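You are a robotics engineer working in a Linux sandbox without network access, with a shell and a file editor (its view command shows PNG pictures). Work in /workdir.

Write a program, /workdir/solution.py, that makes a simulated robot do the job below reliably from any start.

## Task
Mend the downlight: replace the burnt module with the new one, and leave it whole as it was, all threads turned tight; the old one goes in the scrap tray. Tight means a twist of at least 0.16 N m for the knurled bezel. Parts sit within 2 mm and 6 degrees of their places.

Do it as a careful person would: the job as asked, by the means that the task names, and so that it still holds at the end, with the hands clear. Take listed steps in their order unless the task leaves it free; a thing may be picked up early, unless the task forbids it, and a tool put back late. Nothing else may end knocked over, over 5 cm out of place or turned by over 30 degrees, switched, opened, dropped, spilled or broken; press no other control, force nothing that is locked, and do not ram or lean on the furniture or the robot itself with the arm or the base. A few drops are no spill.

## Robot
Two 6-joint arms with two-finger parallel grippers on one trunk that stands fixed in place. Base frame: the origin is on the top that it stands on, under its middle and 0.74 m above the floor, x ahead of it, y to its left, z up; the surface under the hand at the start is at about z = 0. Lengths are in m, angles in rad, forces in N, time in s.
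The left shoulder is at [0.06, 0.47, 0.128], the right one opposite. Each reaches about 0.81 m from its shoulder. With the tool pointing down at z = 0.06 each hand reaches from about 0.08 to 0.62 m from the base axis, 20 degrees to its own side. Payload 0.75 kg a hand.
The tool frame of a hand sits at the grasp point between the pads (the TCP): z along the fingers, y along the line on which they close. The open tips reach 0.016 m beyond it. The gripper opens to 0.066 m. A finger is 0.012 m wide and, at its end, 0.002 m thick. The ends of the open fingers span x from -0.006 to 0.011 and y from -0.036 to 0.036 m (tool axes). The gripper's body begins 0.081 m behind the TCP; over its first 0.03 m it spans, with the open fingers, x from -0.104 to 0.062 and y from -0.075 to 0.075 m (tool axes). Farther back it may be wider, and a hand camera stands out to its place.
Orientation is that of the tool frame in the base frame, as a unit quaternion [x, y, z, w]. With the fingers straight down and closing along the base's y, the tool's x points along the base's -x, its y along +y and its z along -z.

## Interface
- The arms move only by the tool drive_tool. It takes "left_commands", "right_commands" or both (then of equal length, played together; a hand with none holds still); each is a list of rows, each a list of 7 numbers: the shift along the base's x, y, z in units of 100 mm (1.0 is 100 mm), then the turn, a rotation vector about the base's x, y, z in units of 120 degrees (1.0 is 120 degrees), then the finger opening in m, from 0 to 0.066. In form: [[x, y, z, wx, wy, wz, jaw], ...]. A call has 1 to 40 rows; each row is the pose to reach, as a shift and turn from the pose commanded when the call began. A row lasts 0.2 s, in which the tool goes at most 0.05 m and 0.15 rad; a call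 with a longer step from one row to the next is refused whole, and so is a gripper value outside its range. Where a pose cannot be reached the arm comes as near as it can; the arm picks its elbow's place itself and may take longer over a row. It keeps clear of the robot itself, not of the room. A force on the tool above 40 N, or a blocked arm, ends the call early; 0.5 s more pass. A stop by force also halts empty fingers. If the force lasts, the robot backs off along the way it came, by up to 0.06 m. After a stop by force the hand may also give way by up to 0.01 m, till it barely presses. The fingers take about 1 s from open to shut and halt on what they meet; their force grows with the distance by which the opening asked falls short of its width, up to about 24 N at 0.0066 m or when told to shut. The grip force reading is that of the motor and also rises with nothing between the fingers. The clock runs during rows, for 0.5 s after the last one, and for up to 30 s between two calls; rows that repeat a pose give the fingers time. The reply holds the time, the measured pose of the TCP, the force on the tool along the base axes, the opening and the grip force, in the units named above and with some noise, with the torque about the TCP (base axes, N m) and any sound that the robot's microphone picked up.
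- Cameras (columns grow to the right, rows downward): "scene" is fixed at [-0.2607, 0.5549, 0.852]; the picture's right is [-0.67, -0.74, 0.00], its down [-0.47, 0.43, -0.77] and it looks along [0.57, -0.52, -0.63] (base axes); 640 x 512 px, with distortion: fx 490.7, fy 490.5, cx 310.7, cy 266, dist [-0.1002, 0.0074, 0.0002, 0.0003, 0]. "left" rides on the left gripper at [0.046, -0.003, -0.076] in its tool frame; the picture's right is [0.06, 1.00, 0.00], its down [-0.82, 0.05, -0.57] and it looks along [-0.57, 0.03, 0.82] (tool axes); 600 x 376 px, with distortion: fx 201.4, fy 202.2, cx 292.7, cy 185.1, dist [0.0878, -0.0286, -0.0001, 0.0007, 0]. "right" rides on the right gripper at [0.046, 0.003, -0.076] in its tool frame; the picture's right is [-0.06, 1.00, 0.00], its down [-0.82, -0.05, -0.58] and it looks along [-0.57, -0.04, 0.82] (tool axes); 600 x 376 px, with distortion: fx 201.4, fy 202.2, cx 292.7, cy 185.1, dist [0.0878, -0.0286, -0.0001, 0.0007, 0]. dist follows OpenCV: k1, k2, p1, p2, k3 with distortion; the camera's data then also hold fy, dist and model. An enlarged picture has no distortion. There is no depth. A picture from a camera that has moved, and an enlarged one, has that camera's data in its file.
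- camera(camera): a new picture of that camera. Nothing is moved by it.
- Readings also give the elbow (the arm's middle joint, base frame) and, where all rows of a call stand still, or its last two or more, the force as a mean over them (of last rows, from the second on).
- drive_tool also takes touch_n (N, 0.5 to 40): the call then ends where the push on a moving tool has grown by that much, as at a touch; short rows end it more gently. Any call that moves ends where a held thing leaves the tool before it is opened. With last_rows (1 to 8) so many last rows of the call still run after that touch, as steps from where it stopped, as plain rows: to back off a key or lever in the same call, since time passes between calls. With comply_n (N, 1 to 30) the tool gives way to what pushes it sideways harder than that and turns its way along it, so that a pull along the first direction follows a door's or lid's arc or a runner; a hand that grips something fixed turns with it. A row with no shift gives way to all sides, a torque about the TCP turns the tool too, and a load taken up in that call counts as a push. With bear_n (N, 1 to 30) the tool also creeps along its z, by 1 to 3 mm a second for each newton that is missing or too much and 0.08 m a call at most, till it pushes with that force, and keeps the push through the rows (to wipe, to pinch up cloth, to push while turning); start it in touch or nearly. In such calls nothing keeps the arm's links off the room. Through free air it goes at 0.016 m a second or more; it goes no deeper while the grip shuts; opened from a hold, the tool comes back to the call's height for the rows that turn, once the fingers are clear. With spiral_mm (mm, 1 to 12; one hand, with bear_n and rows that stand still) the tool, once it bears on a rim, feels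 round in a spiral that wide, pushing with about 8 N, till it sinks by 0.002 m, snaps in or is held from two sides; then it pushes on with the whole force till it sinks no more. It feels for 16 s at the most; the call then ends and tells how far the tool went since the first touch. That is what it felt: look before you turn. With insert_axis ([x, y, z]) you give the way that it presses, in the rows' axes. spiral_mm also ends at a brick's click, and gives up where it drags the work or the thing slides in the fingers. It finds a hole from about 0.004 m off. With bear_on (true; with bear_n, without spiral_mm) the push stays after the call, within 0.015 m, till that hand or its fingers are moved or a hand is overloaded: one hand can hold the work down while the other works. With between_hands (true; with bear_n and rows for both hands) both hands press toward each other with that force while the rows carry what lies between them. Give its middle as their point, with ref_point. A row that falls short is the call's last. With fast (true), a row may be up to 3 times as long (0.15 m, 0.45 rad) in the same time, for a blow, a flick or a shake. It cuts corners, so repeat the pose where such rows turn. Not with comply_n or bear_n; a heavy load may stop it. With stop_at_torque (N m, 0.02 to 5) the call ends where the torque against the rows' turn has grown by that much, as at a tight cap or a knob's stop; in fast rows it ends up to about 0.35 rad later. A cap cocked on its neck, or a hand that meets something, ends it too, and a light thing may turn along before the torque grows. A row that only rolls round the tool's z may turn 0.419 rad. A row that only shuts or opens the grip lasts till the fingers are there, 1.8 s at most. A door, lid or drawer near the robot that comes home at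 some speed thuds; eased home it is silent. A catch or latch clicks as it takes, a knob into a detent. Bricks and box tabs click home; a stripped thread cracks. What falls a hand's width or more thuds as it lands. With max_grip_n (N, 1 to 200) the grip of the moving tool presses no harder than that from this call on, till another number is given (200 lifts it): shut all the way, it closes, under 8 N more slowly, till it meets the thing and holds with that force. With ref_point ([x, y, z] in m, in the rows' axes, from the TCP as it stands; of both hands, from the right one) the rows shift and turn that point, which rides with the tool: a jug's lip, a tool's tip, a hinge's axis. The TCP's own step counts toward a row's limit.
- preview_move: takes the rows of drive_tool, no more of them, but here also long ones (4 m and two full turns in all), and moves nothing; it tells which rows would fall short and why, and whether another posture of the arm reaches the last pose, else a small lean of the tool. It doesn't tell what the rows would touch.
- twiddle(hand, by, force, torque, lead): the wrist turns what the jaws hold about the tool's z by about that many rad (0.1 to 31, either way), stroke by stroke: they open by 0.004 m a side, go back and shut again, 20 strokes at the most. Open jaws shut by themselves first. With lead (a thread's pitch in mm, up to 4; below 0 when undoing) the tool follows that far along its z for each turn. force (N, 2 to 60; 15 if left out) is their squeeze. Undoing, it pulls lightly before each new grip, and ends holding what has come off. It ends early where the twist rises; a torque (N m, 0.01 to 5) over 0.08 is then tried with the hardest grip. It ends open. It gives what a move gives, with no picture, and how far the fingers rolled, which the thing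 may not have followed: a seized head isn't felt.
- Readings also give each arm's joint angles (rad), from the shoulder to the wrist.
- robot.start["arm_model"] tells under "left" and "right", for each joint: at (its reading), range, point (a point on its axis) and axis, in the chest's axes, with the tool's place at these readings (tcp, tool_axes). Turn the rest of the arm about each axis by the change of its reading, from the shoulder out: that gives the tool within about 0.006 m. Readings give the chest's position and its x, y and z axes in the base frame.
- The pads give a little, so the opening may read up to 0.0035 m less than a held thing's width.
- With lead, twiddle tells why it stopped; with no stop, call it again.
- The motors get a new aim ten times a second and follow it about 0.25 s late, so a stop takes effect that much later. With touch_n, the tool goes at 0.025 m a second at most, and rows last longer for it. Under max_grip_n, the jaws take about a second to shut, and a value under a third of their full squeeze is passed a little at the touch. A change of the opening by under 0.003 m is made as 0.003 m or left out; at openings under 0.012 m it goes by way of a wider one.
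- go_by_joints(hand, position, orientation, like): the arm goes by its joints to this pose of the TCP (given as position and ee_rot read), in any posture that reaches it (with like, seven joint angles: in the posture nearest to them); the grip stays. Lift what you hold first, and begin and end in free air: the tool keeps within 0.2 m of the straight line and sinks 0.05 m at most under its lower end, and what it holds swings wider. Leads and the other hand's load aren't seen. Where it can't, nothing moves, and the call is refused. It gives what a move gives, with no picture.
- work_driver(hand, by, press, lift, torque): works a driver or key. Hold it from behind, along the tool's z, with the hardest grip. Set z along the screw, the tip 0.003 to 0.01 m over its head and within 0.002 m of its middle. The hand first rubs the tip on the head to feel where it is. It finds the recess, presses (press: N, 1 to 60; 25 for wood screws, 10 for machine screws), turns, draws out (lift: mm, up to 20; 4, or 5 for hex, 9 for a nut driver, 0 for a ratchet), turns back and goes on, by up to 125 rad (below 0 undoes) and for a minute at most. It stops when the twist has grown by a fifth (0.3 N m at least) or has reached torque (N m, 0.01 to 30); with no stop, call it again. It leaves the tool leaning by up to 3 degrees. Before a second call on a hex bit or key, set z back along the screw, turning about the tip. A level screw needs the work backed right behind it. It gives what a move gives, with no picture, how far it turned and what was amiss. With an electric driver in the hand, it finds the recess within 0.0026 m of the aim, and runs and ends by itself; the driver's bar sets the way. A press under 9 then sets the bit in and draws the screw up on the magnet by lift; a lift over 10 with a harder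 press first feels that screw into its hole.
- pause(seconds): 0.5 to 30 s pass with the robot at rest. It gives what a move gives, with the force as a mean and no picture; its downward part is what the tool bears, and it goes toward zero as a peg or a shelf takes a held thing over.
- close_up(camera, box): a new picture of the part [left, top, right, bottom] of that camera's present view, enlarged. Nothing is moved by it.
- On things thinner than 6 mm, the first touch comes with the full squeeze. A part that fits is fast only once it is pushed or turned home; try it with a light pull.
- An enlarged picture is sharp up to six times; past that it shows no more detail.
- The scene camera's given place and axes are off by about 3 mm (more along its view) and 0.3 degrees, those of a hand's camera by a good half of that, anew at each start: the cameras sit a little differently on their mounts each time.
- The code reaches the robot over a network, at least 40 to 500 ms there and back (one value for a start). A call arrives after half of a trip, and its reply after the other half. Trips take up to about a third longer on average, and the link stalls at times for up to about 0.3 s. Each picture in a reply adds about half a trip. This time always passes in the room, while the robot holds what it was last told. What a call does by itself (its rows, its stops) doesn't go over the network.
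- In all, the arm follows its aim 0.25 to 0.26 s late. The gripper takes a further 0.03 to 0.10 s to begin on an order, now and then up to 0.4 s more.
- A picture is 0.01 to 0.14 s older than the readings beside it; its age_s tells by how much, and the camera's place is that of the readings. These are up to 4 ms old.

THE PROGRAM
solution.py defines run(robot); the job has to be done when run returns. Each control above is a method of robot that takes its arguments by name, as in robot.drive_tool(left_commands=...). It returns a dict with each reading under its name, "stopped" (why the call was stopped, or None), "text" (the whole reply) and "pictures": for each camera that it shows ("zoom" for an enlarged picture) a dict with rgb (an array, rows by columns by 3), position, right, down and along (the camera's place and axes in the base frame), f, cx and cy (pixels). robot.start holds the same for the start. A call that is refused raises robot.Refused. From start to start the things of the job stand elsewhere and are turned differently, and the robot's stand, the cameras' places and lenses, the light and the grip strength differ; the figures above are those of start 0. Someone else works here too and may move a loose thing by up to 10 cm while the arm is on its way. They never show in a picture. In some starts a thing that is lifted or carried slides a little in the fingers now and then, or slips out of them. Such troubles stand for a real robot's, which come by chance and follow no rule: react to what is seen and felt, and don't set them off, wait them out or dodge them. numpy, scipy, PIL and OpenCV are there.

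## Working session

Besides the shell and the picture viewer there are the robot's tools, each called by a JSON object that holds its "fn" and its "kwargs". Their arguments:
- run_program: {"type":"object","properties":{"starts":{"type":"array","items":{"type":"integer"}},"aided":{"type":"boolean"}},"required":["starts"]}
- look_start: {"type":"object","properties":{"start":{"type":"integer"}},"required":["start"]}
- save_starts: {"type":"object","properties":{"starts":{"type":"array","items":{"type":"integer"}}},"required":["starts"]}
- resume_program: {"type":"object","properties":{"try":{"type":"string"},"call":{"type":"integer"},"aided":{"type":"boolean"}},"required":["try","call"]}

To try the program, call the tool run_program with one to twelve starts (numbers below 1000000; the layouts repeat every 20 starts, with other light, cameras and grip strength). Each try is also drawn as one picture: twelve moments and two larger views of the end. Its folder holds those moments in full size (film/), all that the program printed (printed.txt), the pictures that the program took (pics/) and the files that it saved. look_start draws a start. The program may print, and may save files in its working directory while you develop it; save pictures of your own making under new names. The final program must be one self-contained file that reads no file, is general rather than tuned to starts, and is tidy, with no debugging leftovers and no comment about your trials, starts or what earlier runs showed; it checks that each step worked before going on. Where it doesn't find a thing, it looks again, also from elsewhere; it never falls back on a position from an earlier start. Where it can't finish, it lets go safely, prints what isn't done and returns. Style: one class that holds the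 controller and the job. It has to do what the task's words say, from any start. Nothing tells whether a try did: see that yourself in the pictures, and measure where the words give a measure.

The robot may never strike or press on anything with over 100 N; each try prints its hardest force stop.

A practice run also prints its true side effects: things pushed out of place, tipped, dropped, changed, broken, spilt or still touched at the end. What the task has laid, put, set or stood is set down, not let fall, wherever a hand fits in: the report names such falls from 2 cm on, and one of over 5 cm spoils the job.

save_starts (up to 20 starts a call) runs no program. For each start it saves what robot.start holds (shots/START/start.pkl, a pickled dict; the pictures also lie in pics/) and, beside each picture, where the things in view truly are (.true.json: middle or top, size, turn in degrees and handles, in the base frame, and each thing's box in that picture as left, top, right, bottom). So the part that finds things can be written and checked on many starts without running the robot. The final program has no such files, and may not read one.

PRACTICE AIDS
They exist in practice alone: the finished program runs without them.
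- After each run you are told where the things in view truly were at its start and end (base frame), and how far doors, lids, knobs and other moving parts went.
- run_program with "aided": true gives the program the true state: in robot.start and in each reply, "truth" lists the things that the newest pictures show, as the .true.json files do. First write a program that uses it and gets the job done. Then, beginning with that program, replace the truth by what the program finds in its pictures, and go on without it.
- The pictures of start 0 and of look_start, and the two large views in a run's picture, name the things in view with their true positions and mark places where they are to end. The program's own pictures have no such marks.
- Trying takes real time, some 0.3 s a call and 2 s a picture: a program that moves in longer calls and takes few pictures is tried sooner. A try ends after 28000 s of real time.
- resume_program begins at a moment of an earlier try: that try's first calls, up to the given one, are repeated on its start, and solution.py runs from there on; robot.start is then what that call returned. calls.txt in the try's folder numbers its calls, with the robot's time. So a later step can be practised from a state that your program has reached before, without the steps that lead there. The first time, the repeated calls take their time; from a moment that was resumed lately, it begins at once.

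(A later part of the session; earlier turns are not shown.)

```bash
cd /workdir; ls; wc -l src/*; cat b.sh; ls runs 2>/dev/null | tail -5
```

```text
__pycache__
an1.py
an2.py
an20.py
an21.py
an22.py
an23.py
an24.py
an25.py
an26.py
an27.py
an28.py
an29.py
an3.py
an30.py
an31.py
an32.py
an33.py
an4.py
an40.py
an41.py
an42.py
an43.py
an44.py
an45.py
an46.py
an47.py
an48.py
an5.py
an50.py
an51.py
an52.py
an53.py
an6.py
an60.py
an61.py
an62.py
an63.py
an7.py
an8.py
b.sh
ba.py
ba1.py
ba2.py
const0.py
ctl.py
ctl2.py
ctl3.py
e1.py
e10.py
e11.py
e2.py
e3.py
e4.py
e5.py
e6.py
e7.py
e8.py
e9.py
ed.py
explib.py
head.py
kin.py
lg.sh
lib.py
mine
mont.py
pics
runs
shots
show.py
sm.sh
solution.py
src
src_old1
src_old2
src_old3
src_old4
src_old5
src_old6
start0
t1.py
t2.py
t3.py
t42.sh
vis.py
   161 src/a_geom.py
   535 src/b_vision.py
   433 src/c_ctl.py
   405 src/d_job.py
    70 src/dev.py
     1 src/mark.py
    21 src/x1.py
    28 src/x2.py
    26 src/x3.py
     8 src/x4.py
    19 src/x5.py
    18 src/x6.py
     4 src/x7.py
    49 src/x8.py
    23 src/x9.py
  1801 total
#!/bin/bash
cd /workdir/src; cat a_geom.py b_vision.py c_ctl.py $( [ -f d_job.py ] && echo d_job.py ) dev.py "$@" > ../solution.py; python -m py_compile ../solution.py
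034_start43
034_start44
034_start45
034_start46
034_start50
```

```bash
cd /workdir; cat src/a_geom.py
```

```text
"""Mend a downlight: swap its burnt module for the new one and screw it together again."""
from collections import namedtuple
from functools import partial
from itertools import islice
from types import SimpleNamespace

import cv2
import numpy as np
from numpy.linalg import inv, norm
from scipy.spatial.transform import Rotation

UP = np.array([0.0, 0.0, 1.0])
LEVEL = np.array([1.0, 1.0, 0.0])
DOWN = np.diag([-1.0, 1.0, -1.0, 1.0])
OPEN = 0.066
PADS = np.array([0.0, 0.0, 0.012])  # the place in the tool's frame where parts are held
HOVER = 0.06  # how far a hand stands back from a part to look at it
LEAN = 0.25  # of the fingers, as a rule
LEANS = -0.72, 0.98  # beyond these the gripper's body meets the bench
REACH = 0.575  # level, from the shoulder
JOINTS = [0, 1, 3, 4, 5, 6]
MIRROR = np.array([-1.0, 1, 1, -1, 1, -1])  # makes the left joints count like the right ones
PLAY = np.array([5.5, 10.0, 8.5, 2.0, 2.5, 7.0]) / 1e3  # how far each joint trails its aim
LOWEST, HIGHEST = np.array([(-3, 3), (-1.8, 1.2), (0.3, 3.1), (-3, 3), (-1.8, 2.19), (-np.inf, np.inf)]).T
ROLL_LIMIT = 2.8
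TIGHT_HEIGHT = 0.0485  # of the bezel's foot
TIGHT_TWIST = 0.16
TRAY_FLOOR = 0.004

# Spread of the arm's errors: joint offsets, give under gravity, camera mount, foot of the arm.
ARM_ERRORS = np.r_[[0.035] * 6, 0, 0.02, 0.01, 0, 0.01, 0, [0.002] * 3, [0.004] * 3, 0.008, 0.008, 0.004]


# ---------------------------------------------------------------- geometry

def frame(shift=(0, 0, 0), turn=(0, 0, 0)):
    pose = np.eye(4)
    pose[:3, :3] = cv2.Rodrigues(np.array(turn, float))[0]
    pose[:3, 3] = shift
    return pose


def pose_of(position, axes):
    return frame(position, Rotation.from_matrix(np.array(axes, float).T).as_rotvec())


def turn_of(pose):
    return Rotation.from_matrix(pose[:3, :3]).as_rotvec()


def twist_of(pose):
    return np.r_[pose[:3, 3], turn_of(pose)]


def place(pose, points):
    return np.asarray(points, float) @ pose[:3, :3].T + pose[:3, 3]


def shifted(pose, by):
    return frame(by) @ pose


def unit(v):
    return v / (norm(v, axis=-1, keepdims=True) + 1e-12)


def wrap(angle, period=2 * np.pi):
    return (angle + period / 2) % period - period / 2


def yaw_of(pose):
    return np.arctan2(pose[1, 0], pose[0, 0])


def heading_of(tool):
    """The way a hand faces: at right angles to the line on which it closes."""
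    return np.arctan2(-tool[0, 1], tool[1, 1])


def tilt_of(pose):
    return np.arccos(np.clip(pose[2, 2], -1, 1))


def swing(a, b):
    """The shortest turn that takes direction a to direction b."""
    axis = np.cross(a, b)
    return unit(axis) * np.arctan2(norm(axis), a @ b)


def tool_pose(point, heading, lean=0.0):
    """Fingers down with their pads at a point, their tips leaning forward."""
    return frame(point, UP * heading) @ DOWN @ frame(turn=(0, -lean, 0)) @ frame(-PADS)


def lean_of(up):
    """How far a tool leans forward, given the direction in its frame that points up."""
    return np.arctan2(-up[0], -up[2])


def apart(a, b):
    """The level distance between points."""
    return norm((a - b)[..., :2], axis=-1)


def likeness(a, b):
    """One for equal poses; it fades over a few centimetres or half a radian."""
    return np.exp(-np.square(twist_of(inv(a) @ b) / np.repeat([0.03, 0.6], 3)).sum())


def ramp(x, low, high):
    return np.clip((x - low) / (high - low), 0, 1)


# ---------------------------------------------------------------- kinematics

def forward(arm, q):
    """Tool pose and Jacobian at the joint angles q."""
    pose, axes, points = np.eye(4), [], []
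    for axis, point, angle in zip(arm.axes, arm.points, q - arm.zero):
        axes.append(pose[:3, :3] @ axis)
        points.append(place(pose, point))
        link = frame(turn=axis * angle)
        link[:3, 3] = point - link[:3, :3] @ point
        pose = pose @ link
    pose = pose @ arm.tool
    axes = np.array(axes)
    return pose, np.vstack([np.cross(axes, pose[:3, 3] - points).T, axes.T])


def inverse(arm, goal, q):
    """Joint angles near q for a tool pose, or as close to it as the arm gets."""
    q = np.array(q, float)
    for _ in range(25):
        pose, jac = forward(arm, q)
        error = np.r_[goal[:3, 3] - pose[:3, 3], turn_of(goal @ inv(pose))]
        if np.abs(error).max() < 1e-5:
            break
        downhill = jac.T @ error
        jac *= np.where(downhill < 0, q > LOWEST, q < HIGHEST)
        step = np.linalg.solve(jac.T @ jac + (1e-5 + 0.02 * error @ error) * np.eye(6), jac.T @ error)
        q = np.clip(q + step * min(1, 0.4 / (np.abs(step).max() + 1e-9)), LOWEST, HIGHEST)
    return q


def short_steps(arm, start, end):
    """The step between two sets of joint angles, cut into pieces that fit into a row."""
    step = twist_of(inv(forward(arm, start)[0]) @ forward(arm, end)[0])
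    turn_limit = 0.41 if np.array_equal(start[:5], end[:5]) else 0.14
    stops = np.linspace(start, end, int(max(norm(step[:3]) / 0.046, norm(step[3:]) / turn_limit)) + 2)
    return [end] if len(stops) == 2 else [q for a, b in zip(stops, stops[1:]) for q in short_steps(arm, a, b)]


def true_tool(arm, q, errors):
    """Where the tool really is when the joints read q."""
    lever = forward(arm, q)[1][2]
    return shifted(forward(arm, q + errors[:6] + errors[6:12] * lever)[0], errors[18:])


def true_camera(arm, q, errors):
    return true_tool(arm, q, errors) @ frame(errors[12:15], errors[15:18]) @ arm.mount
```

```bash
cd /workdir; cat src/b_vision.py
```

```text
# ---------------------------------------------------------------- pictures

BENCH = np.array([92.0, 134.0, 108.0])  # pictures are balanced so that the bench has this colour


def camera_pose(picture):
    return pose_of(picture["position"], [picture["right"], picture["down"], picture["along"]])


def project(lens, points):
    """Pixels of points given in the camera's frame."""
    depth = np.maximum(points[..., 2], 1e-3)
    x, y = points[..., 0] / depth, points[..., 1] / depth
    if lens.get("dist") is not None:
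        r2 = np.minimum(x * x + y * y, 2.5)
        bend = 1 + lens["dist"][0] * r2 + lens["dist"][1] * r2 * r2
        x, y = x * bend, y * bend
    return np.stack([lens["f"] * x + lens["cx"], lens.get("fy", lens["f"]) * y + lens["cy"]], -1)


def make_view(picture, pose):
    """A colour-balanced picture with a soft mask for each colour that matters."""
    image = cv2.GaussianBlur(np.asarray(picture["rgb"], np.float32), (0, 0), 0.7)
    r, g, b = cv2.split(image)
    bench = (g > 1.2 * r) & (g > 1.1 * b) & (g > 50)
    if bench.mean() > 0.01:
        image *= (BENCH / np.median(image[bench], axis=0)).astype(np.float32)
    r, g, b = cv2.split(image)
    light = (r + g + b) / 3
    scale = light + 15
    green = ramp((g - np.maximum(r, b)) / scale, 0.06, 0.14) * ramp(light, 35, 50)
    blue = ramp((b - np.maximum(r, g)) / scale, 0.15, 0.35) * ramp(b, 40, 60)
    yellow = ramp((np.minimum(r, g) - b) / scale, 0.42, 0.6)
    red = ramp((r - g) / scale, 0.4, 0.7)
    brown = ramp((r - b) / scale, 0.18, 0.3) * (1 - yellow) * (1 - red)
    grey = (1 - green) * (1 - blue) * (1 - yellow) * (1 - red) * (1 - brown)
    masks = dict(green=green, blue=blue, yellow=yellow, red=red, brown=brown, any=np.ones_like(light),
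                 dim=ramp(light, 85, 65) * (1 - blue) * (1 - brown) * (1 - red),
                 dark=grey * ramp(light, 75, 55), pale=grey * ramp(light, 55, 75))
    return SimpleNamespace(lens=picture, pose=pose, image=image, light=light, masks=masks)


def shrunk(view, factor):
    """A view with fewer pixels."""
    lens = view.lens
    return make_view(dict(rgb=cv2.resize(view.image, None, fx=factor, fy=factor, interpolation=cv2.INTER_AREA),
                          f=lens["f"] * factor, fy=lens.get("fy", lens["f"]) * factor, dist=lens.get("dist"),
                          cx=(lens["cx"] + 0.5) * factor - 0.5, cy=(lens["cy"] + 0.5) * factor - 0.5), view.pose)


def mask(view, colours):
    if colours not in view.masks:
        view.masks[colours] = np.minimum(1, sum(view.masks[name] for name in colours.split()))
    return view.masks[colours]


def sample(image, pixels):
    flat = pixels.reshape(len(pixels), -1, 2).astype(np.float32)
    values = cv2.remap(image, flat[..., 0], flat[..., 1], cv2.INTER_LINEAR, borderMode=cv2.BORDER_CONSTANT)
    return values.reshape(pixels.shape[:-1] + image.shape[2:])


# ---------------------------------------------------------------- outlines
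# An edge is its points with their directions along it and outward. An outline is a list of
# (edge, colours inside, colours outside) in a thing's own frame, as seen from an eye in that frame.

SHADES = {"lighter": 1, "darker": -1}


def rim(radius, z, count=90, x=0):
    """A level circle."""
    angle = np.arange(count) * 2 * np.pi / count
    out = np.c_[np.cos(angle), np.sin(angle), 0 * angle]
    return out * radius + (x, 0, z), out[:, [1, 0, 2]] * (-1, 1, 0), out


def ring(radius, z, count=16):
    return rim(radius, z, count)[0]


def only(edge, keep):
    return tuple(part[keep] for part in edge)


def join(edges):
    return tuple(np.concatenate(part) for part in zip(*edges))


def mark(eye, edge, way, steep=0.2):
    """A rim on a face that looks up (way 1) or down (way -1), where it is seen steeply enough."""
    return only(edge, way * unit(eye - edge[0])[:, 2] > steep)


def crease(eye, radius, z, way):
    """The near side of the rim of such a face."""
    edge = mark(eye, rim(radius, z), way, 0.1)
    return only(edge, (unit((eye - edge[0]) * LEVEL) * edge[2]).sum(1) > 0.15)


def turned(eye, *corners):
    """The silhouette of a round body whose convex profile has these corners (radius, z), from its foot up."""
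    corners, edges = np.array(corners), []
    faces = np.vstack([(0, -1), unit(np.diff(corners, axis=0))[:, ::-1] * (1, -1), (0, 1)])
    for corner, below, above in zip(corners, faces, faces[1:]):
        points, along, out = rim(*corner)
        normals = np.array([out * face[0] + UP * face[1] for face in (below, above)])
        shown = (normals * (eye - points)).sum(2) > 0
        edges.append(only((points, along, normals.sum(0)), shown[0] != shown[1]))
    (radius, low), (_, high) = corners[corners[:, 0] == corners[:, 0].max()]
    if norm(eye[:2]) > radius:
        for way in -1, 1:
            angle = np.arctan2(eye[1], eye[0]) + way * np.arccos(radius / norm(eye[:2]))
            out = np.array([np.cos(angle), np.sin(angle), 0])
            edges.append(stretch(out * radius + UP * low, out * radius + UP * high, out, 0.0014))
    return join(edges)


def stretch(start, end, out, step=0.002):
    points = np.linspace(start, end, int(norm(end - start) / step) + 1)[1:-1]
    return points, np.tile(unit(end - start), (len(points), 1)), np.tile(out, (len(points), 1))


def block(eye, low, high, rounding):
    """The silhouette of a box with rounded edges."""
    corners, edges = np.array([np.add(low, rounding), np.subtract(high, rounding)]), []
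    for axis in range(3):
        a, b = (axis + 1) % 3, (axis + 2) % 3
        for i, j in np.ndindex(2, 2):
            ends, out = corners.copy(), np.zeros(3)
            ends[:, a], ends[:, b], out[a], out[b] = corners[i, a], corners[j, b], 2 * i - 1, 2 * j - 1
            faces = out * (eye - ends[0]) > rounding
            if faces[a] != faces[b]:
                across = unit(np.cross(ends[1] - ends[0], eye - ends[0]))
                across *= np.sign(across @ out)
                edges.append(stretch(*(ends + rounding * across), across))
    return join(edges)


def past_cylinder(edge, eye, radius, low, high):
    """What an upright cylinder leaves in sight of an edge."""
    points, ray = edge[0], eye - edge[0] + 1e-12
    span = np.sort(np.c_[low - points[:, 2], high - points[:, 2]] / ray[:, 2:], 1).clip(0, 1)
    nearest = -(points[:, :2] * ray[:, :2]).sum(1) / (ray[:, :2] ** 2).sum(1)
    nearest = np.clip(nearest, span[:, 0], span[:, 1])
    return only(edge, (span[:, 1] <= span[:, 0]) | (apart(points + nearest[:, None] * ray, 0) > radius))


def past_box(edge, eye, low, high):
    """What a box leaves in sight of an edge."""
    a, b = ((corner - edge[0]) / (eye - edge[0] + 1e-12) for corner in (low, high))
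    return only(edge, np.maximum(np.minimum(a, b).max(1), 0) >= np.minimum(np.maximum(a, b).min(1), 1))


def lamp_outline(eye):
    """The jig's plate and its two blue blocks, with the closed lamp between them."""
    blocks = [np.array([(-0.0221, a, 0.0063), (0.0221, b, 0.03105)]) for a, b in ((0.027, 0.0502), (-0.0502, -0.027))]
    corners = np.array([(1, 1, 1), (-1, 1, 1), (-1, -1, 1), (1, -1, 1)]) * (0.045, 0.07, 0.0085)
    plate = join([stretch(a, b, unit((a + b) * LEVEL)) for a, b in zip(corners, np.roll(corners, 1, 0))])
    for low, high in blocks:
        plate = past_box(plate, eye, low - 0.002, high + 0.002)
    jaws = join([block(eye, low, high, 0.00225) for low, high in blocks])
    bezel = turned(eye, (0.0287, 0.0485), (0.0287, 0.0987), (0.0273, 0.1))
    return [(past_cylinder(plate, eye, 0.031, 0, 0.105), "pale", "green"),
            (past_cylinder(only(jaws, jaws[0][:, 2] > 0.0115), eye, 0.031, 0, 0.105), "blue", "pale green"),
            (only(bezel, bezel[0][:, 2] > 0.049), "dim", "lighter")]


def bezel_outline(eye):
    return [(turned(eye, (0.0287, 0), (0.0287, 0.0502), (0.0273, 0.0515)), "dim", "lighter"),
            (mark(eye, rim(0.019, 0.0515), 1), "any", "any"),
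            (mark(eye, rim(0.0257, 0), -1), "any", "any")]


def grooves(eye, z):
    """The outermost dark ring on the lens."""
    return [(mark(eye, rim(radius, z), 1, 0.5), "any", shade) for radius, shade in ((0.01636, "lighter"), (0.01486, "darker"))]


def lens_outline(eye):
    disc = turned(eye, (0.0225, 0.005), (0.0225, 0.01175), (0.0213, 0.013))
    boss = turned(eye, (0.0165, 0), (0.0183, 0.002), (0.0183, 0.005))
    creases = [crease(eye, 0.0225, 0.01175, 1), crease(eye, 0.0225, 0.005, -1),
               crease(eye, 0.0165, 0, -1), past_cylinder(boss, eye, 0.0225, 0.0049, 0.013)]
    return [(past_cylinder(disc, eye, 0.0175, 0, 0.005), "pale", "green dark blue red"), (join(creases), "any", "any"),
            *grooves(eye, 0.013)]


def reflector_foot(eye):
    return join([crease(eye, 0.0225, 0, -1), mark(eye, rim(0.0134, 0), -1)])


def reflector_outline(eye):
    """It mirrors whatever is round it, so its edges have no colours of their own."""
    mouth = [crease(eye, 0.0225, 0.018, 1), mark(eye, rim(0.0196, 0.018), 1), mark(eye, rim(0.0124, 0.0028), 1, 0.85)]
    return [(join([turned(eye, (0.0225, 0), (0.0225, 0.018)), reflector_foot(eye), *mouth]), "any", "any")]


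def pair_outline(eye):
    """The lens on the reflector."""
    body = turned(eye, (0.0225, 0), (0.0225, 0.02475), (0.0213, 0.026))
    upper = body[0][:, 2] > 0.018
    return [(only(body, upper), "pale", "green dark blue red"),
            (join([only(body, ~upper), crease(eye, 0.0225, 0.02475, 1), reflector_foot(eye)]), "any", "any"),
            (crease(eye, 0.0225, 0.018, 1), "any", "darker"), *grooves(eye, 0.026)]


def module_outline(eye, body, surround, emitter):
    disc = past_cylinder(turned(eye, (0.0205, 0), (0.0205, 0.011)), eye, 0.0115, 0.011, 0.015)
    dome = past_cylinder(turned(eye, (0.012, 0.011), (0.012, 0.0129), (0.01, 0.015)), eye, 0.0205, 0, 0.0111)
    creases = [crease(eye, 0.0205, 0.011, 1), crease(eye, 0.0205, 0, -1), only(dome, dome[0][:, 2] > 0.012)]
    return [(disc, body, surround), (join(creases), "any", "any"), (mark(eye, rim(0.0085, 0.015), 1), emitter, body)]


def burnt_outline(eye):
    return module_outline(eye, "brown", "green blue yellow red dark pale", "dark pale")


def new_outline(eye):
    dots = mark(eye, join([rim(0.00184, 0.0111, 16, x) for x in (-0.016, 0.016)]), 1)
    return module_outline(eye, "pale", "green dark blue red", "yellow") + [(dots, "yellow brown", "pale")]


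# ---------------------------------------------------------------- the things of the job
# Each has its own frame, with the origin at the middle of its foot.

def patch(xs, ys, z):
    """A grid of points, mirrored into all four quarters."""
    return np.array([(a * x, b * y, z) for x in xs for y in ys for a in (-1, 1) for b in (-1, 1)])


def border(x, y, z):
    return np.vstack([patch([x], np.linspace(0.1, 0.9, 3) * y, z), patch(np.linspace(0.1, 0.9, 3) * x, [y], z)])


# Swatches are the colours that a thing shows at points of its frame; sure is how well they have to fit.
LAMP = SimpleNamespace(name="lamp", sure=0.3, swatches=[
    [("blue", patch([0.005, 0.017], [0.034, 0.044], 0.031))], [("dim", ring(0.024, 0.1))], [("pale", ring(0.008, 0.097))],
    [("pale dark blue", border(0.038, 0.063, 0.008))], [("green", border(0.058, 0.083, 0))]])
TRAY = SimpleNamespace(name="scrap tray", sure=0.17, swatches=[
    [("red", border(0.055, 0.07, 0.034)), ("green", border(0.065, 0.08, 0.034))],
    [("not green", border(0.055, 0.07, 0.034))], [("not green", border(0.044, 0.059, 0))],
    [("not red", border(0.07, 0.085, 0.034))]])

# hold and waist: heights of the finger pads on a part that stands upright and on one that doesn't;
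# entry and seat: heights of its foot as it meets the lamp and at home.
Part = namedtuple("Part", "name radius height hold waist entry seat colours outline")
BURNT = Part("burnt module", 0.0205, 0.015, 0.009, 0.0055, 0.068, 0.06, "brown", burnt_outline)
NEW = Part("new module", 0.0205, 0.015, 0.009, 0.0055, 0.068, 0.06, "pale yellow", new_outline)
REFLECTOR = Part("reflector", 0.0225, 0.018, 0.011, 0.009, 0.0755, 0.071, "pale dark", reflector_outline)
LENS = Part("lens", 0.0225, 0.013, 0.011, 0.009, 0.089, 0.084, "pale", lens_outline)
PAIR = Part("reflector with its lens", 0.0225, 0.026, 0.011, 0.011, 0.0755, 0.071, "pale dark", pair_outline)
BEZEL = Part("bezel", 0.0287, 0.0515, 0.027, 0.026, 0.097, 0.053, "dim", bezel_outline)
PARTS = BURNT, NEW, REFLECTOR, LENS, PAIR, BEZEL
MENDED = NEW, REFLECTOR, LENS, BEZEL


def pieces(part, pose=np.eye(4)):
    """The single parts that make up a part, with their poses."""
    return {REFLECTOR: pose, LENS: pose @ frame(UP * (LENS.seat - REFLECTOR.seat))} if part is PAIR else {part: pose}


def sits(pose, home):
    """Whether a round part is at home, however it is turned about its axis."""
    off = inv(home) @ pose
    return norm(off[:2, 3]) < 0.0016 and abs(off[2, 3]) < 0.0013 and tilt_of(off) < 0.05


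def size_of(part):
    """The radius of the ball that holds a part."""
    return np.hypot(part.radius, part.height / 2)


def middle_of(part, pose):
    return place(pose, UP * part.height / 2)


def rise_of(part, pose):
    """Half the height that a part takes up in a pose."""
    return part.radius * np.sin(tilt_of(pose)) + part.height / 2 * abs(pose[2, 2])


def base_of(part, pose):
    """The point on which a part stands in a pose."""
    return middle_of(part, pose) - UP * rise_of(part, pose)


def stood(part, pose, point):
    return shifted(pose, point - base_of(part, pose))


def rested(part, pose):
    """The nearest pose in which a part stands on the bench on an end, or lies there on its side."""
    axis = pose[:3, 2]
    turn = swing(axis, unit(axis * (UP if abs(axis[2]) > 0.7 else LEVEL)))
    return stood(part, frame(turn=turn) @ pose, middle_of(part, pose) * LEVEL)


def flipped(part, pose):
    return pose @ frame(UP * 2 * part.waist, (np.pi, 0, 0))


def ways_to_lie(part, point, tilts):
    """Poses of a part at a point, tilted by some angles in degrees, to all sides."""
    return [stood(part, frame(turn=UP * yaw) @ frame(turn=(0, tilt, 0)), point) for tilt in np.radians(tilts)
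            for yaw in np.linspace(0, 2 * np.pi, max(1, round(24 * np.sin(tilt))), endpoint=False)]


def at_rest(pose):
    """Whether a round part stands on an end or lies on its side."""
    return abs(np.sin(2 * tilt_of(pose))) < 0.25


# ---------------------------------------------------------------- searching

def grid(xs, ys, step):
    return np.array([(x, y, 0) for x in np.arange(*xs, step) for y in np.arange(*ys, step)])


def shows(view, colours, points):
    """How far points have some colours; outside the picture they have none."""
    if colours.startswith("not "):
        return 1 - shows(view, colours[4:], points)
    return sample(mask(view, colours), project(view.lens, place(inv(view.pose), points)))


def coverage(view, spots, *swatches):
    """For each spot, the share of the points round it at which all swatches (colours, points) hold together."""
    return np.concatenate([np.prod([shows(view, colours, some[:, None] + points) for colours, points in swatches], 0).mean(1)
                           for some in np.array_split(spots, len(spots) // 30000 + 1)])


def halo(view, radius, count=16):
    """A circle that faces the camera."""
    return ring(radius, 0, count) @ view.pose[:3, :3].T


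def search(view, thing):
    """The pose on the bench at which a thing's swatches fit a picture best, if they fit well."""
    best, pose, spots = thing.sure, None, grid((0.0, 0.7), (-0.6, 0.6), 0.004)
    for yaw in np.arange(18) * np.pi / 18:
        turn, left, score = frame(turn=UP * yaw), spots, np.ones(len(spots))
        for swatch in thing.swatches:
            if len(left):
                score = score * coverage(view, left, *((colours, place(turn, points)) for colours, points in swatch))
                left, score = left[score > 0.05], score[score > 0.05]
        if len(left) and score.max() > best:
            top = (score > 0.9 * score.max()) & (apart(left, left[score.argmax()]) < 0.03)
            best, pose = score.max(), shifted(turn, left[top].mean(0))
    return pose


def leads(view, part, posts, near):
    """Places on the bench that show a blot of a part's colours apart from known posts, the likeliest first."""
    known = np.zeros_like(view.light)
    for x, y, top, radius in posts:
        corners = place(inv(view.pose), np.vstack([ring(radius + 0.004, z) for z in (0, top)]) + (x, y, 0))
        if corners[:, 2].min() > 0.02:
            cv2.fillConvexPoly(known, cv2.convexHull(project(view.lens, corners).astype(np.int32)), 1)
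    view.masks.update(known=known, wanted=mask(view, part.colours) * (1 - known))
    spots, size = grid((-0.05, 0.65), (-0.65, 0.65), 0.005) + UP * part.hold, size_of(part)
    score = coverage(view, spots, ("wanted", np.vstack([halo(view, share * part.radius, 8) for share in (0.3, 0.8)])))
    spots, score = np.vstack([spots[score > 0.1], UP]), np.r_[score[score > 0.1], 0]
    score *= coverage(view, spots, *(("green red known", side * halo(view, 1.2 * size + 0.005)) for side in (1, -1))) ** 2
    score *= (score > 0.04) * np.exp(-apart(spots, near) / 0.3)
    while score.max() > 0:
        close = apart(spots, spots[score.argmax()])
        yield spots[(close < size) & (score > 0.8 * score.max())].mean(0) * LEVEL
        score[close < 2 * size] = 0


# ---------------------------------------------------------------- fitting

def drawn(view, seen, edge):
    """Those points of an edge that lie in the picture, their pixels and outward directions there."""
    points, along, out = edge
    pixels, ahead, beside = project(view.lens, place(seen, [points, points + 1e-4 * along, points + 1e-4 * out]))
    normals = unit(ahead - pixels)[:, ::-1] * (1, -1)
    normals *= np.sign((normals * (beside - pixels)).sum(1))[:, None]
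    return only((points, pixels, normals), ((pixels > 4) & (pixels < np.array(view.light.shape[::-1]) - 5)).all(1))


def belongs(view, inside, outside, inner, outer):
    """How well two sets of pixels show an edge's inside and outside; each is a function that picks from an image."""
    if outside in SHADES:
        return inner(mask(view, inside)) * ramp(SHADES[outside] * (outer(view.light) - inner(view.light)), 0, 8)
    return inner(mask(view, inside)) * outer(mask(view, outside))


def evidence(view, inside, outside, direction, border):
    """Where a picture shows edges of some colours whose outside lies in one of sixteen directions."""
    key = inside, outside, direction, border
    if key not in view.masks:
        angles = direction * np.pi / 8 + np.arange(4) * np.pi / 2
        inner, left, outer, right = (
            partial(cv2.warpAffine, M=np.c_[np.eye(2), 2.5 * np.array([np.cos(angle), np.sin(angle)])],
                    dsize=view.light.shape[::-1], borderMode=cv2.BORDER_REPLICATE) for angle in angles)
        across, along = (norm(a(view.image) - b(view.image), axis=2) for a, b in ((inner, outer), (left, right)))
        shown = (0.3 + 0.7 * belongs(view, inside, outside, inner, outer)) * ramp(across - 1.5 * along, 3, 20)
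        view.masks[key] = np.pad(shown, border)
    return view.masks[key]


def slide(view, pose, outline, reach):
    """Shift a pose level, by up to reach pixels, to where its outline fits best; also gives how well it does."""
    seen, votes, count = inv(view.pose) @ pose, np.zeros((2 * reach + 1,) * 2, np.float32), 10
    for edge, inside, outside in outline(inv(seen)[:3, 3]):
        _, pixels, normals = only(drawn(view, seen, edge), slice(None, None, 2))
        directions = np.round(np.arctan2(normals[:, 1], normals[:, 0]) * 8 / np.pi).astype(int) % 16
        for (x, y), direction in zip(pixels.round().astype(int), directions):
            votes += evidence(view, inside, outside, direction, reach)[y:y + len(votes), x:x + len(votes)]
        count += len(pixels)
    row, column = np.unravel_index(cv2.GaussianBlur(votes, (0, 0), 1).argmax(), votes.shape)
    seen[:2, 3] += (np.array([column, row]) - reach) * seen[2, 3] / view.lens["f"]
    seen[:3, 3] *= np.clip((pose - view.pose)[2, 3] / (view.pose[2, :3] @ seen[:3, 3]), 0.8, 1.25)
    return view.pose @ seen, votes.max() / count


def match_edges(view, seen, outline, reach):
    """Look along each outline point's normal for the colour change that belongs there."""
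    found = [(np.zeros((0, 3)), np.zeros((0, 2)), np.zeros((0, 2)), np.zeros(0))]
    steps = np.arange(-reach - 2, reach + 3.0)
    for edge, inside, outside in outline(inv(seen)[:3, 3]):
        points, pixels, normals = drawn(view, seen, edge)
        if not len(points):
            continue
        lines = pixels[:, None] + steps[:, None] * normals[:, None]
        colour = sample(view.image, lines)
        change = norm(colour[:, 2:] - colour[:, :-2], axis=2)
        before, here, after = change[:, :-2], change[:, 1:-1], change[:, 2:]
        fits = belongs(view, inside, outside, partial(sample, pixels=lines[:, :-4]), partial(sample, pixels=lines[:, 4:]))
        weight = np.maximum(fits, 0.25) * ramp(here, 5, 16) * (here >= before) * (here >= after)
        best = np.arange(len(points)), (weight * np.sqrt(here) * np.exp(-0.5 * (steps[2:-2] / reach) ** 2)).argmax(1)
        fine = 0.5 * (before - after)[best] / np.minimum((before + after - 2 * here)[best], -1e-6)
        offset = best[1] - reach + np.clip(fine, -0.5, 0.5)
        found.append((points, pixels + offset[:, None] * normals, normals, weight[best]))
    return join(found)


def fit(view, pose, outline, spread=(0.01,) * 3 + (0.1,) * 3, reaches=(12, 6, 3, 3)):
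    """The pose that lays an outline on the picture's edges; spread is how well the guess is known."""
    guess, x, prior = inv(view.pose) @ pose, np.zeros(6), np.array(spread) ** -2.0

    def misfit(x):
        return ((project(view.lens, place(guess @ frame(x[:3], x[3:]), points)) - pixels) * normals).sum(1)

    for reach in reaches:
        points, pixels, normals, weight = match_edges(view, guess @ frame(x[:3], x[3:]), outline, reach)
        miss = misfit(x)
        jac = np.stack([(misfit(x + 1e-6 * e) - miss) / 1e-6 for e in np.eye(6)], 1)
        for scale in np.geomspace(reach / 2, max(0.5, reach / 8), 4):
            trust = weight / (1 + (miss / scale) ** 2) ** 2 / max(1, scale) ** 2
            certainty = jac.T @ (trust[:, None] * jac) + np.diag(prior)
            step = -np.linalg.solve(certainty, jac.T @ (trust * miss) + prior * x)
            x, miss = x + step, miss + jac @ step
    good = ((np.abs(miss) < 1.2) * ramp(weight, 0, 0.5)).sum()
    return SimpleNamespace(pose=view.pose @ guess @ frame(x[:3], x[3:]), spread=inv(certainty),
                           share=good / max(120, len(miss)), score=good - 0.4 * len(miss))


def fit_part(view, pose, part):
    """Fit a part's outline; the new module is also turned to its two dots."""
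    found = fit(view, pose, part.outline, reaches=(5, 4, 3, 3))
    if part is NEW:
        dots = shows(view, "yellow brown", place(found.pose, ring(0.016, 0.011, 120)))
        dots = sum(np.roll(dots[:60] + dots[60:], k) * (4 - abs(k)) for k in range(-3, 4))
        found = fit(view, found.pose @ frame(turn=UP * wrap(dots.argmax() * np.pi / 60, np.pi)), part.outline, reaches=(4, 3))
    found.part = part
    return found


def best_of(fits, share=0.5):
    """The best of some fits, if it is good enough to be believed."""
    best = max(fits, key=lambda found: found.score, default=None)
    return best if best and best.share > share else None


def measure(view, part, guesses, reach):
    """Fits of a part's outline, from coarse to fine, to a place within reach of some guessed poses."""
    scale = view.lens["f"] / norm((guesses[0] - view.pose)[:3, 3])
    factor = min(1, 1400 / scale)
    small = shrunk(view, factor)
    slid = sorted((slide(small, pose, part.outline, int(reach * scale * factor)) for pose in guesses), key=lambda x: -x[1])
    rough = [fit(small, pose, part.outline, (0.005,) * 3 + (0.1,) * 3, (5, 4, 3)) for pose, _ in slid[:12]]
    return [fit_part(view, found.pose, part) for found in sorted(rough, key=lambda found: -found.score)[:4]]


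def recognise(view, points, reach, vagueness):
    """Which of some parts is in a picture, and how it lies; each would stand within reach of its point.

    Vagueness is by how much the camera's place may be off, as a share of its distance."""
    fits = []
    for tilts in [0, 180], [90], [15, 30, 45, 60, 75, 105, 120, 135, 150, 165]:
        more = [found for part, point in points.items() for found in measure(view, part, ways_to_lie(part, point, tilts), reach)]
        more += [fit_part(view, flipped(found.part, found.pose), found.part) for found in more if found.share > 0.4]
        for found in more:
            off = base_of(found.part, found.pose) - points[found.part]
            astray = max(abs(off[2]), apart(off, 0) - 1.5 * reach) - vagueness * norm(points[found.part] - view.pose[:3, 3])
            found.score += 15 * at_rest(found.pose) - 5000 * max(0, astray)
        fits += [found for found in more if found.score > 35]
        if any(found.score > 100 and found.share > 0.75 for found in fits):
            break
    return best_of(fits)


# ---------------------------------------------------------------- room

def hull(jaw):
    """Points on the outside of a gripper, in its tool frame."""
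    fingers = [patch([0.008 + 0.1 * back], [jaw / 2 + 0.003 + 0.2 * back], 0.016 - back)
               for back in np.arange(0, 0.08, 0.015)]
    return np.vstack([*fingers, patch(np.linspace(0.012, 0.083, 4), [0.015, 0.045, 0.075], -0.081) - (0.021, 0, 0)])


def post_of(part, pose):
    """A post (x, y, top, radius) that takes up the room of a part."""
    return *(middle_of(part, pose) + UP * rise_of(part, pose)), part.radius + 0.01 * np.sin(tilt_of(pose))


def lift(points, posts, margin, slope):
    """How far some points would have to rise to be over the bench and over posts with sloping sides."""
    gaps = np.maximum(0, apart(points[:, None, :2], posts[:, :2]) - posts[:, 3] - margin)
    return (np.maximum(0, (posts[:, 2] - slope * gaps).max(1)) - points[:, 2]).max()


def laying(part, axis):
    """How best to put down a part whose axis in the tool's frame is given.

    Gives a cost, which grows with the quarter turns still needed to right it, and the direction to point up."""
    options = []
    for quarters in 0, 1, -1, 2:
        up = place(frame(turn=(0, quarters * np.pi / 2, 0)), axis)
        if LEANS[0] < lean_of(up) < LEANS[1]:
            options.append(((lean_of(up) - LEAN) ** 2 + 3 * abs(quarters) * (part is not BURNT), up))
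    return min(options, key=lambda option: option[0])
```

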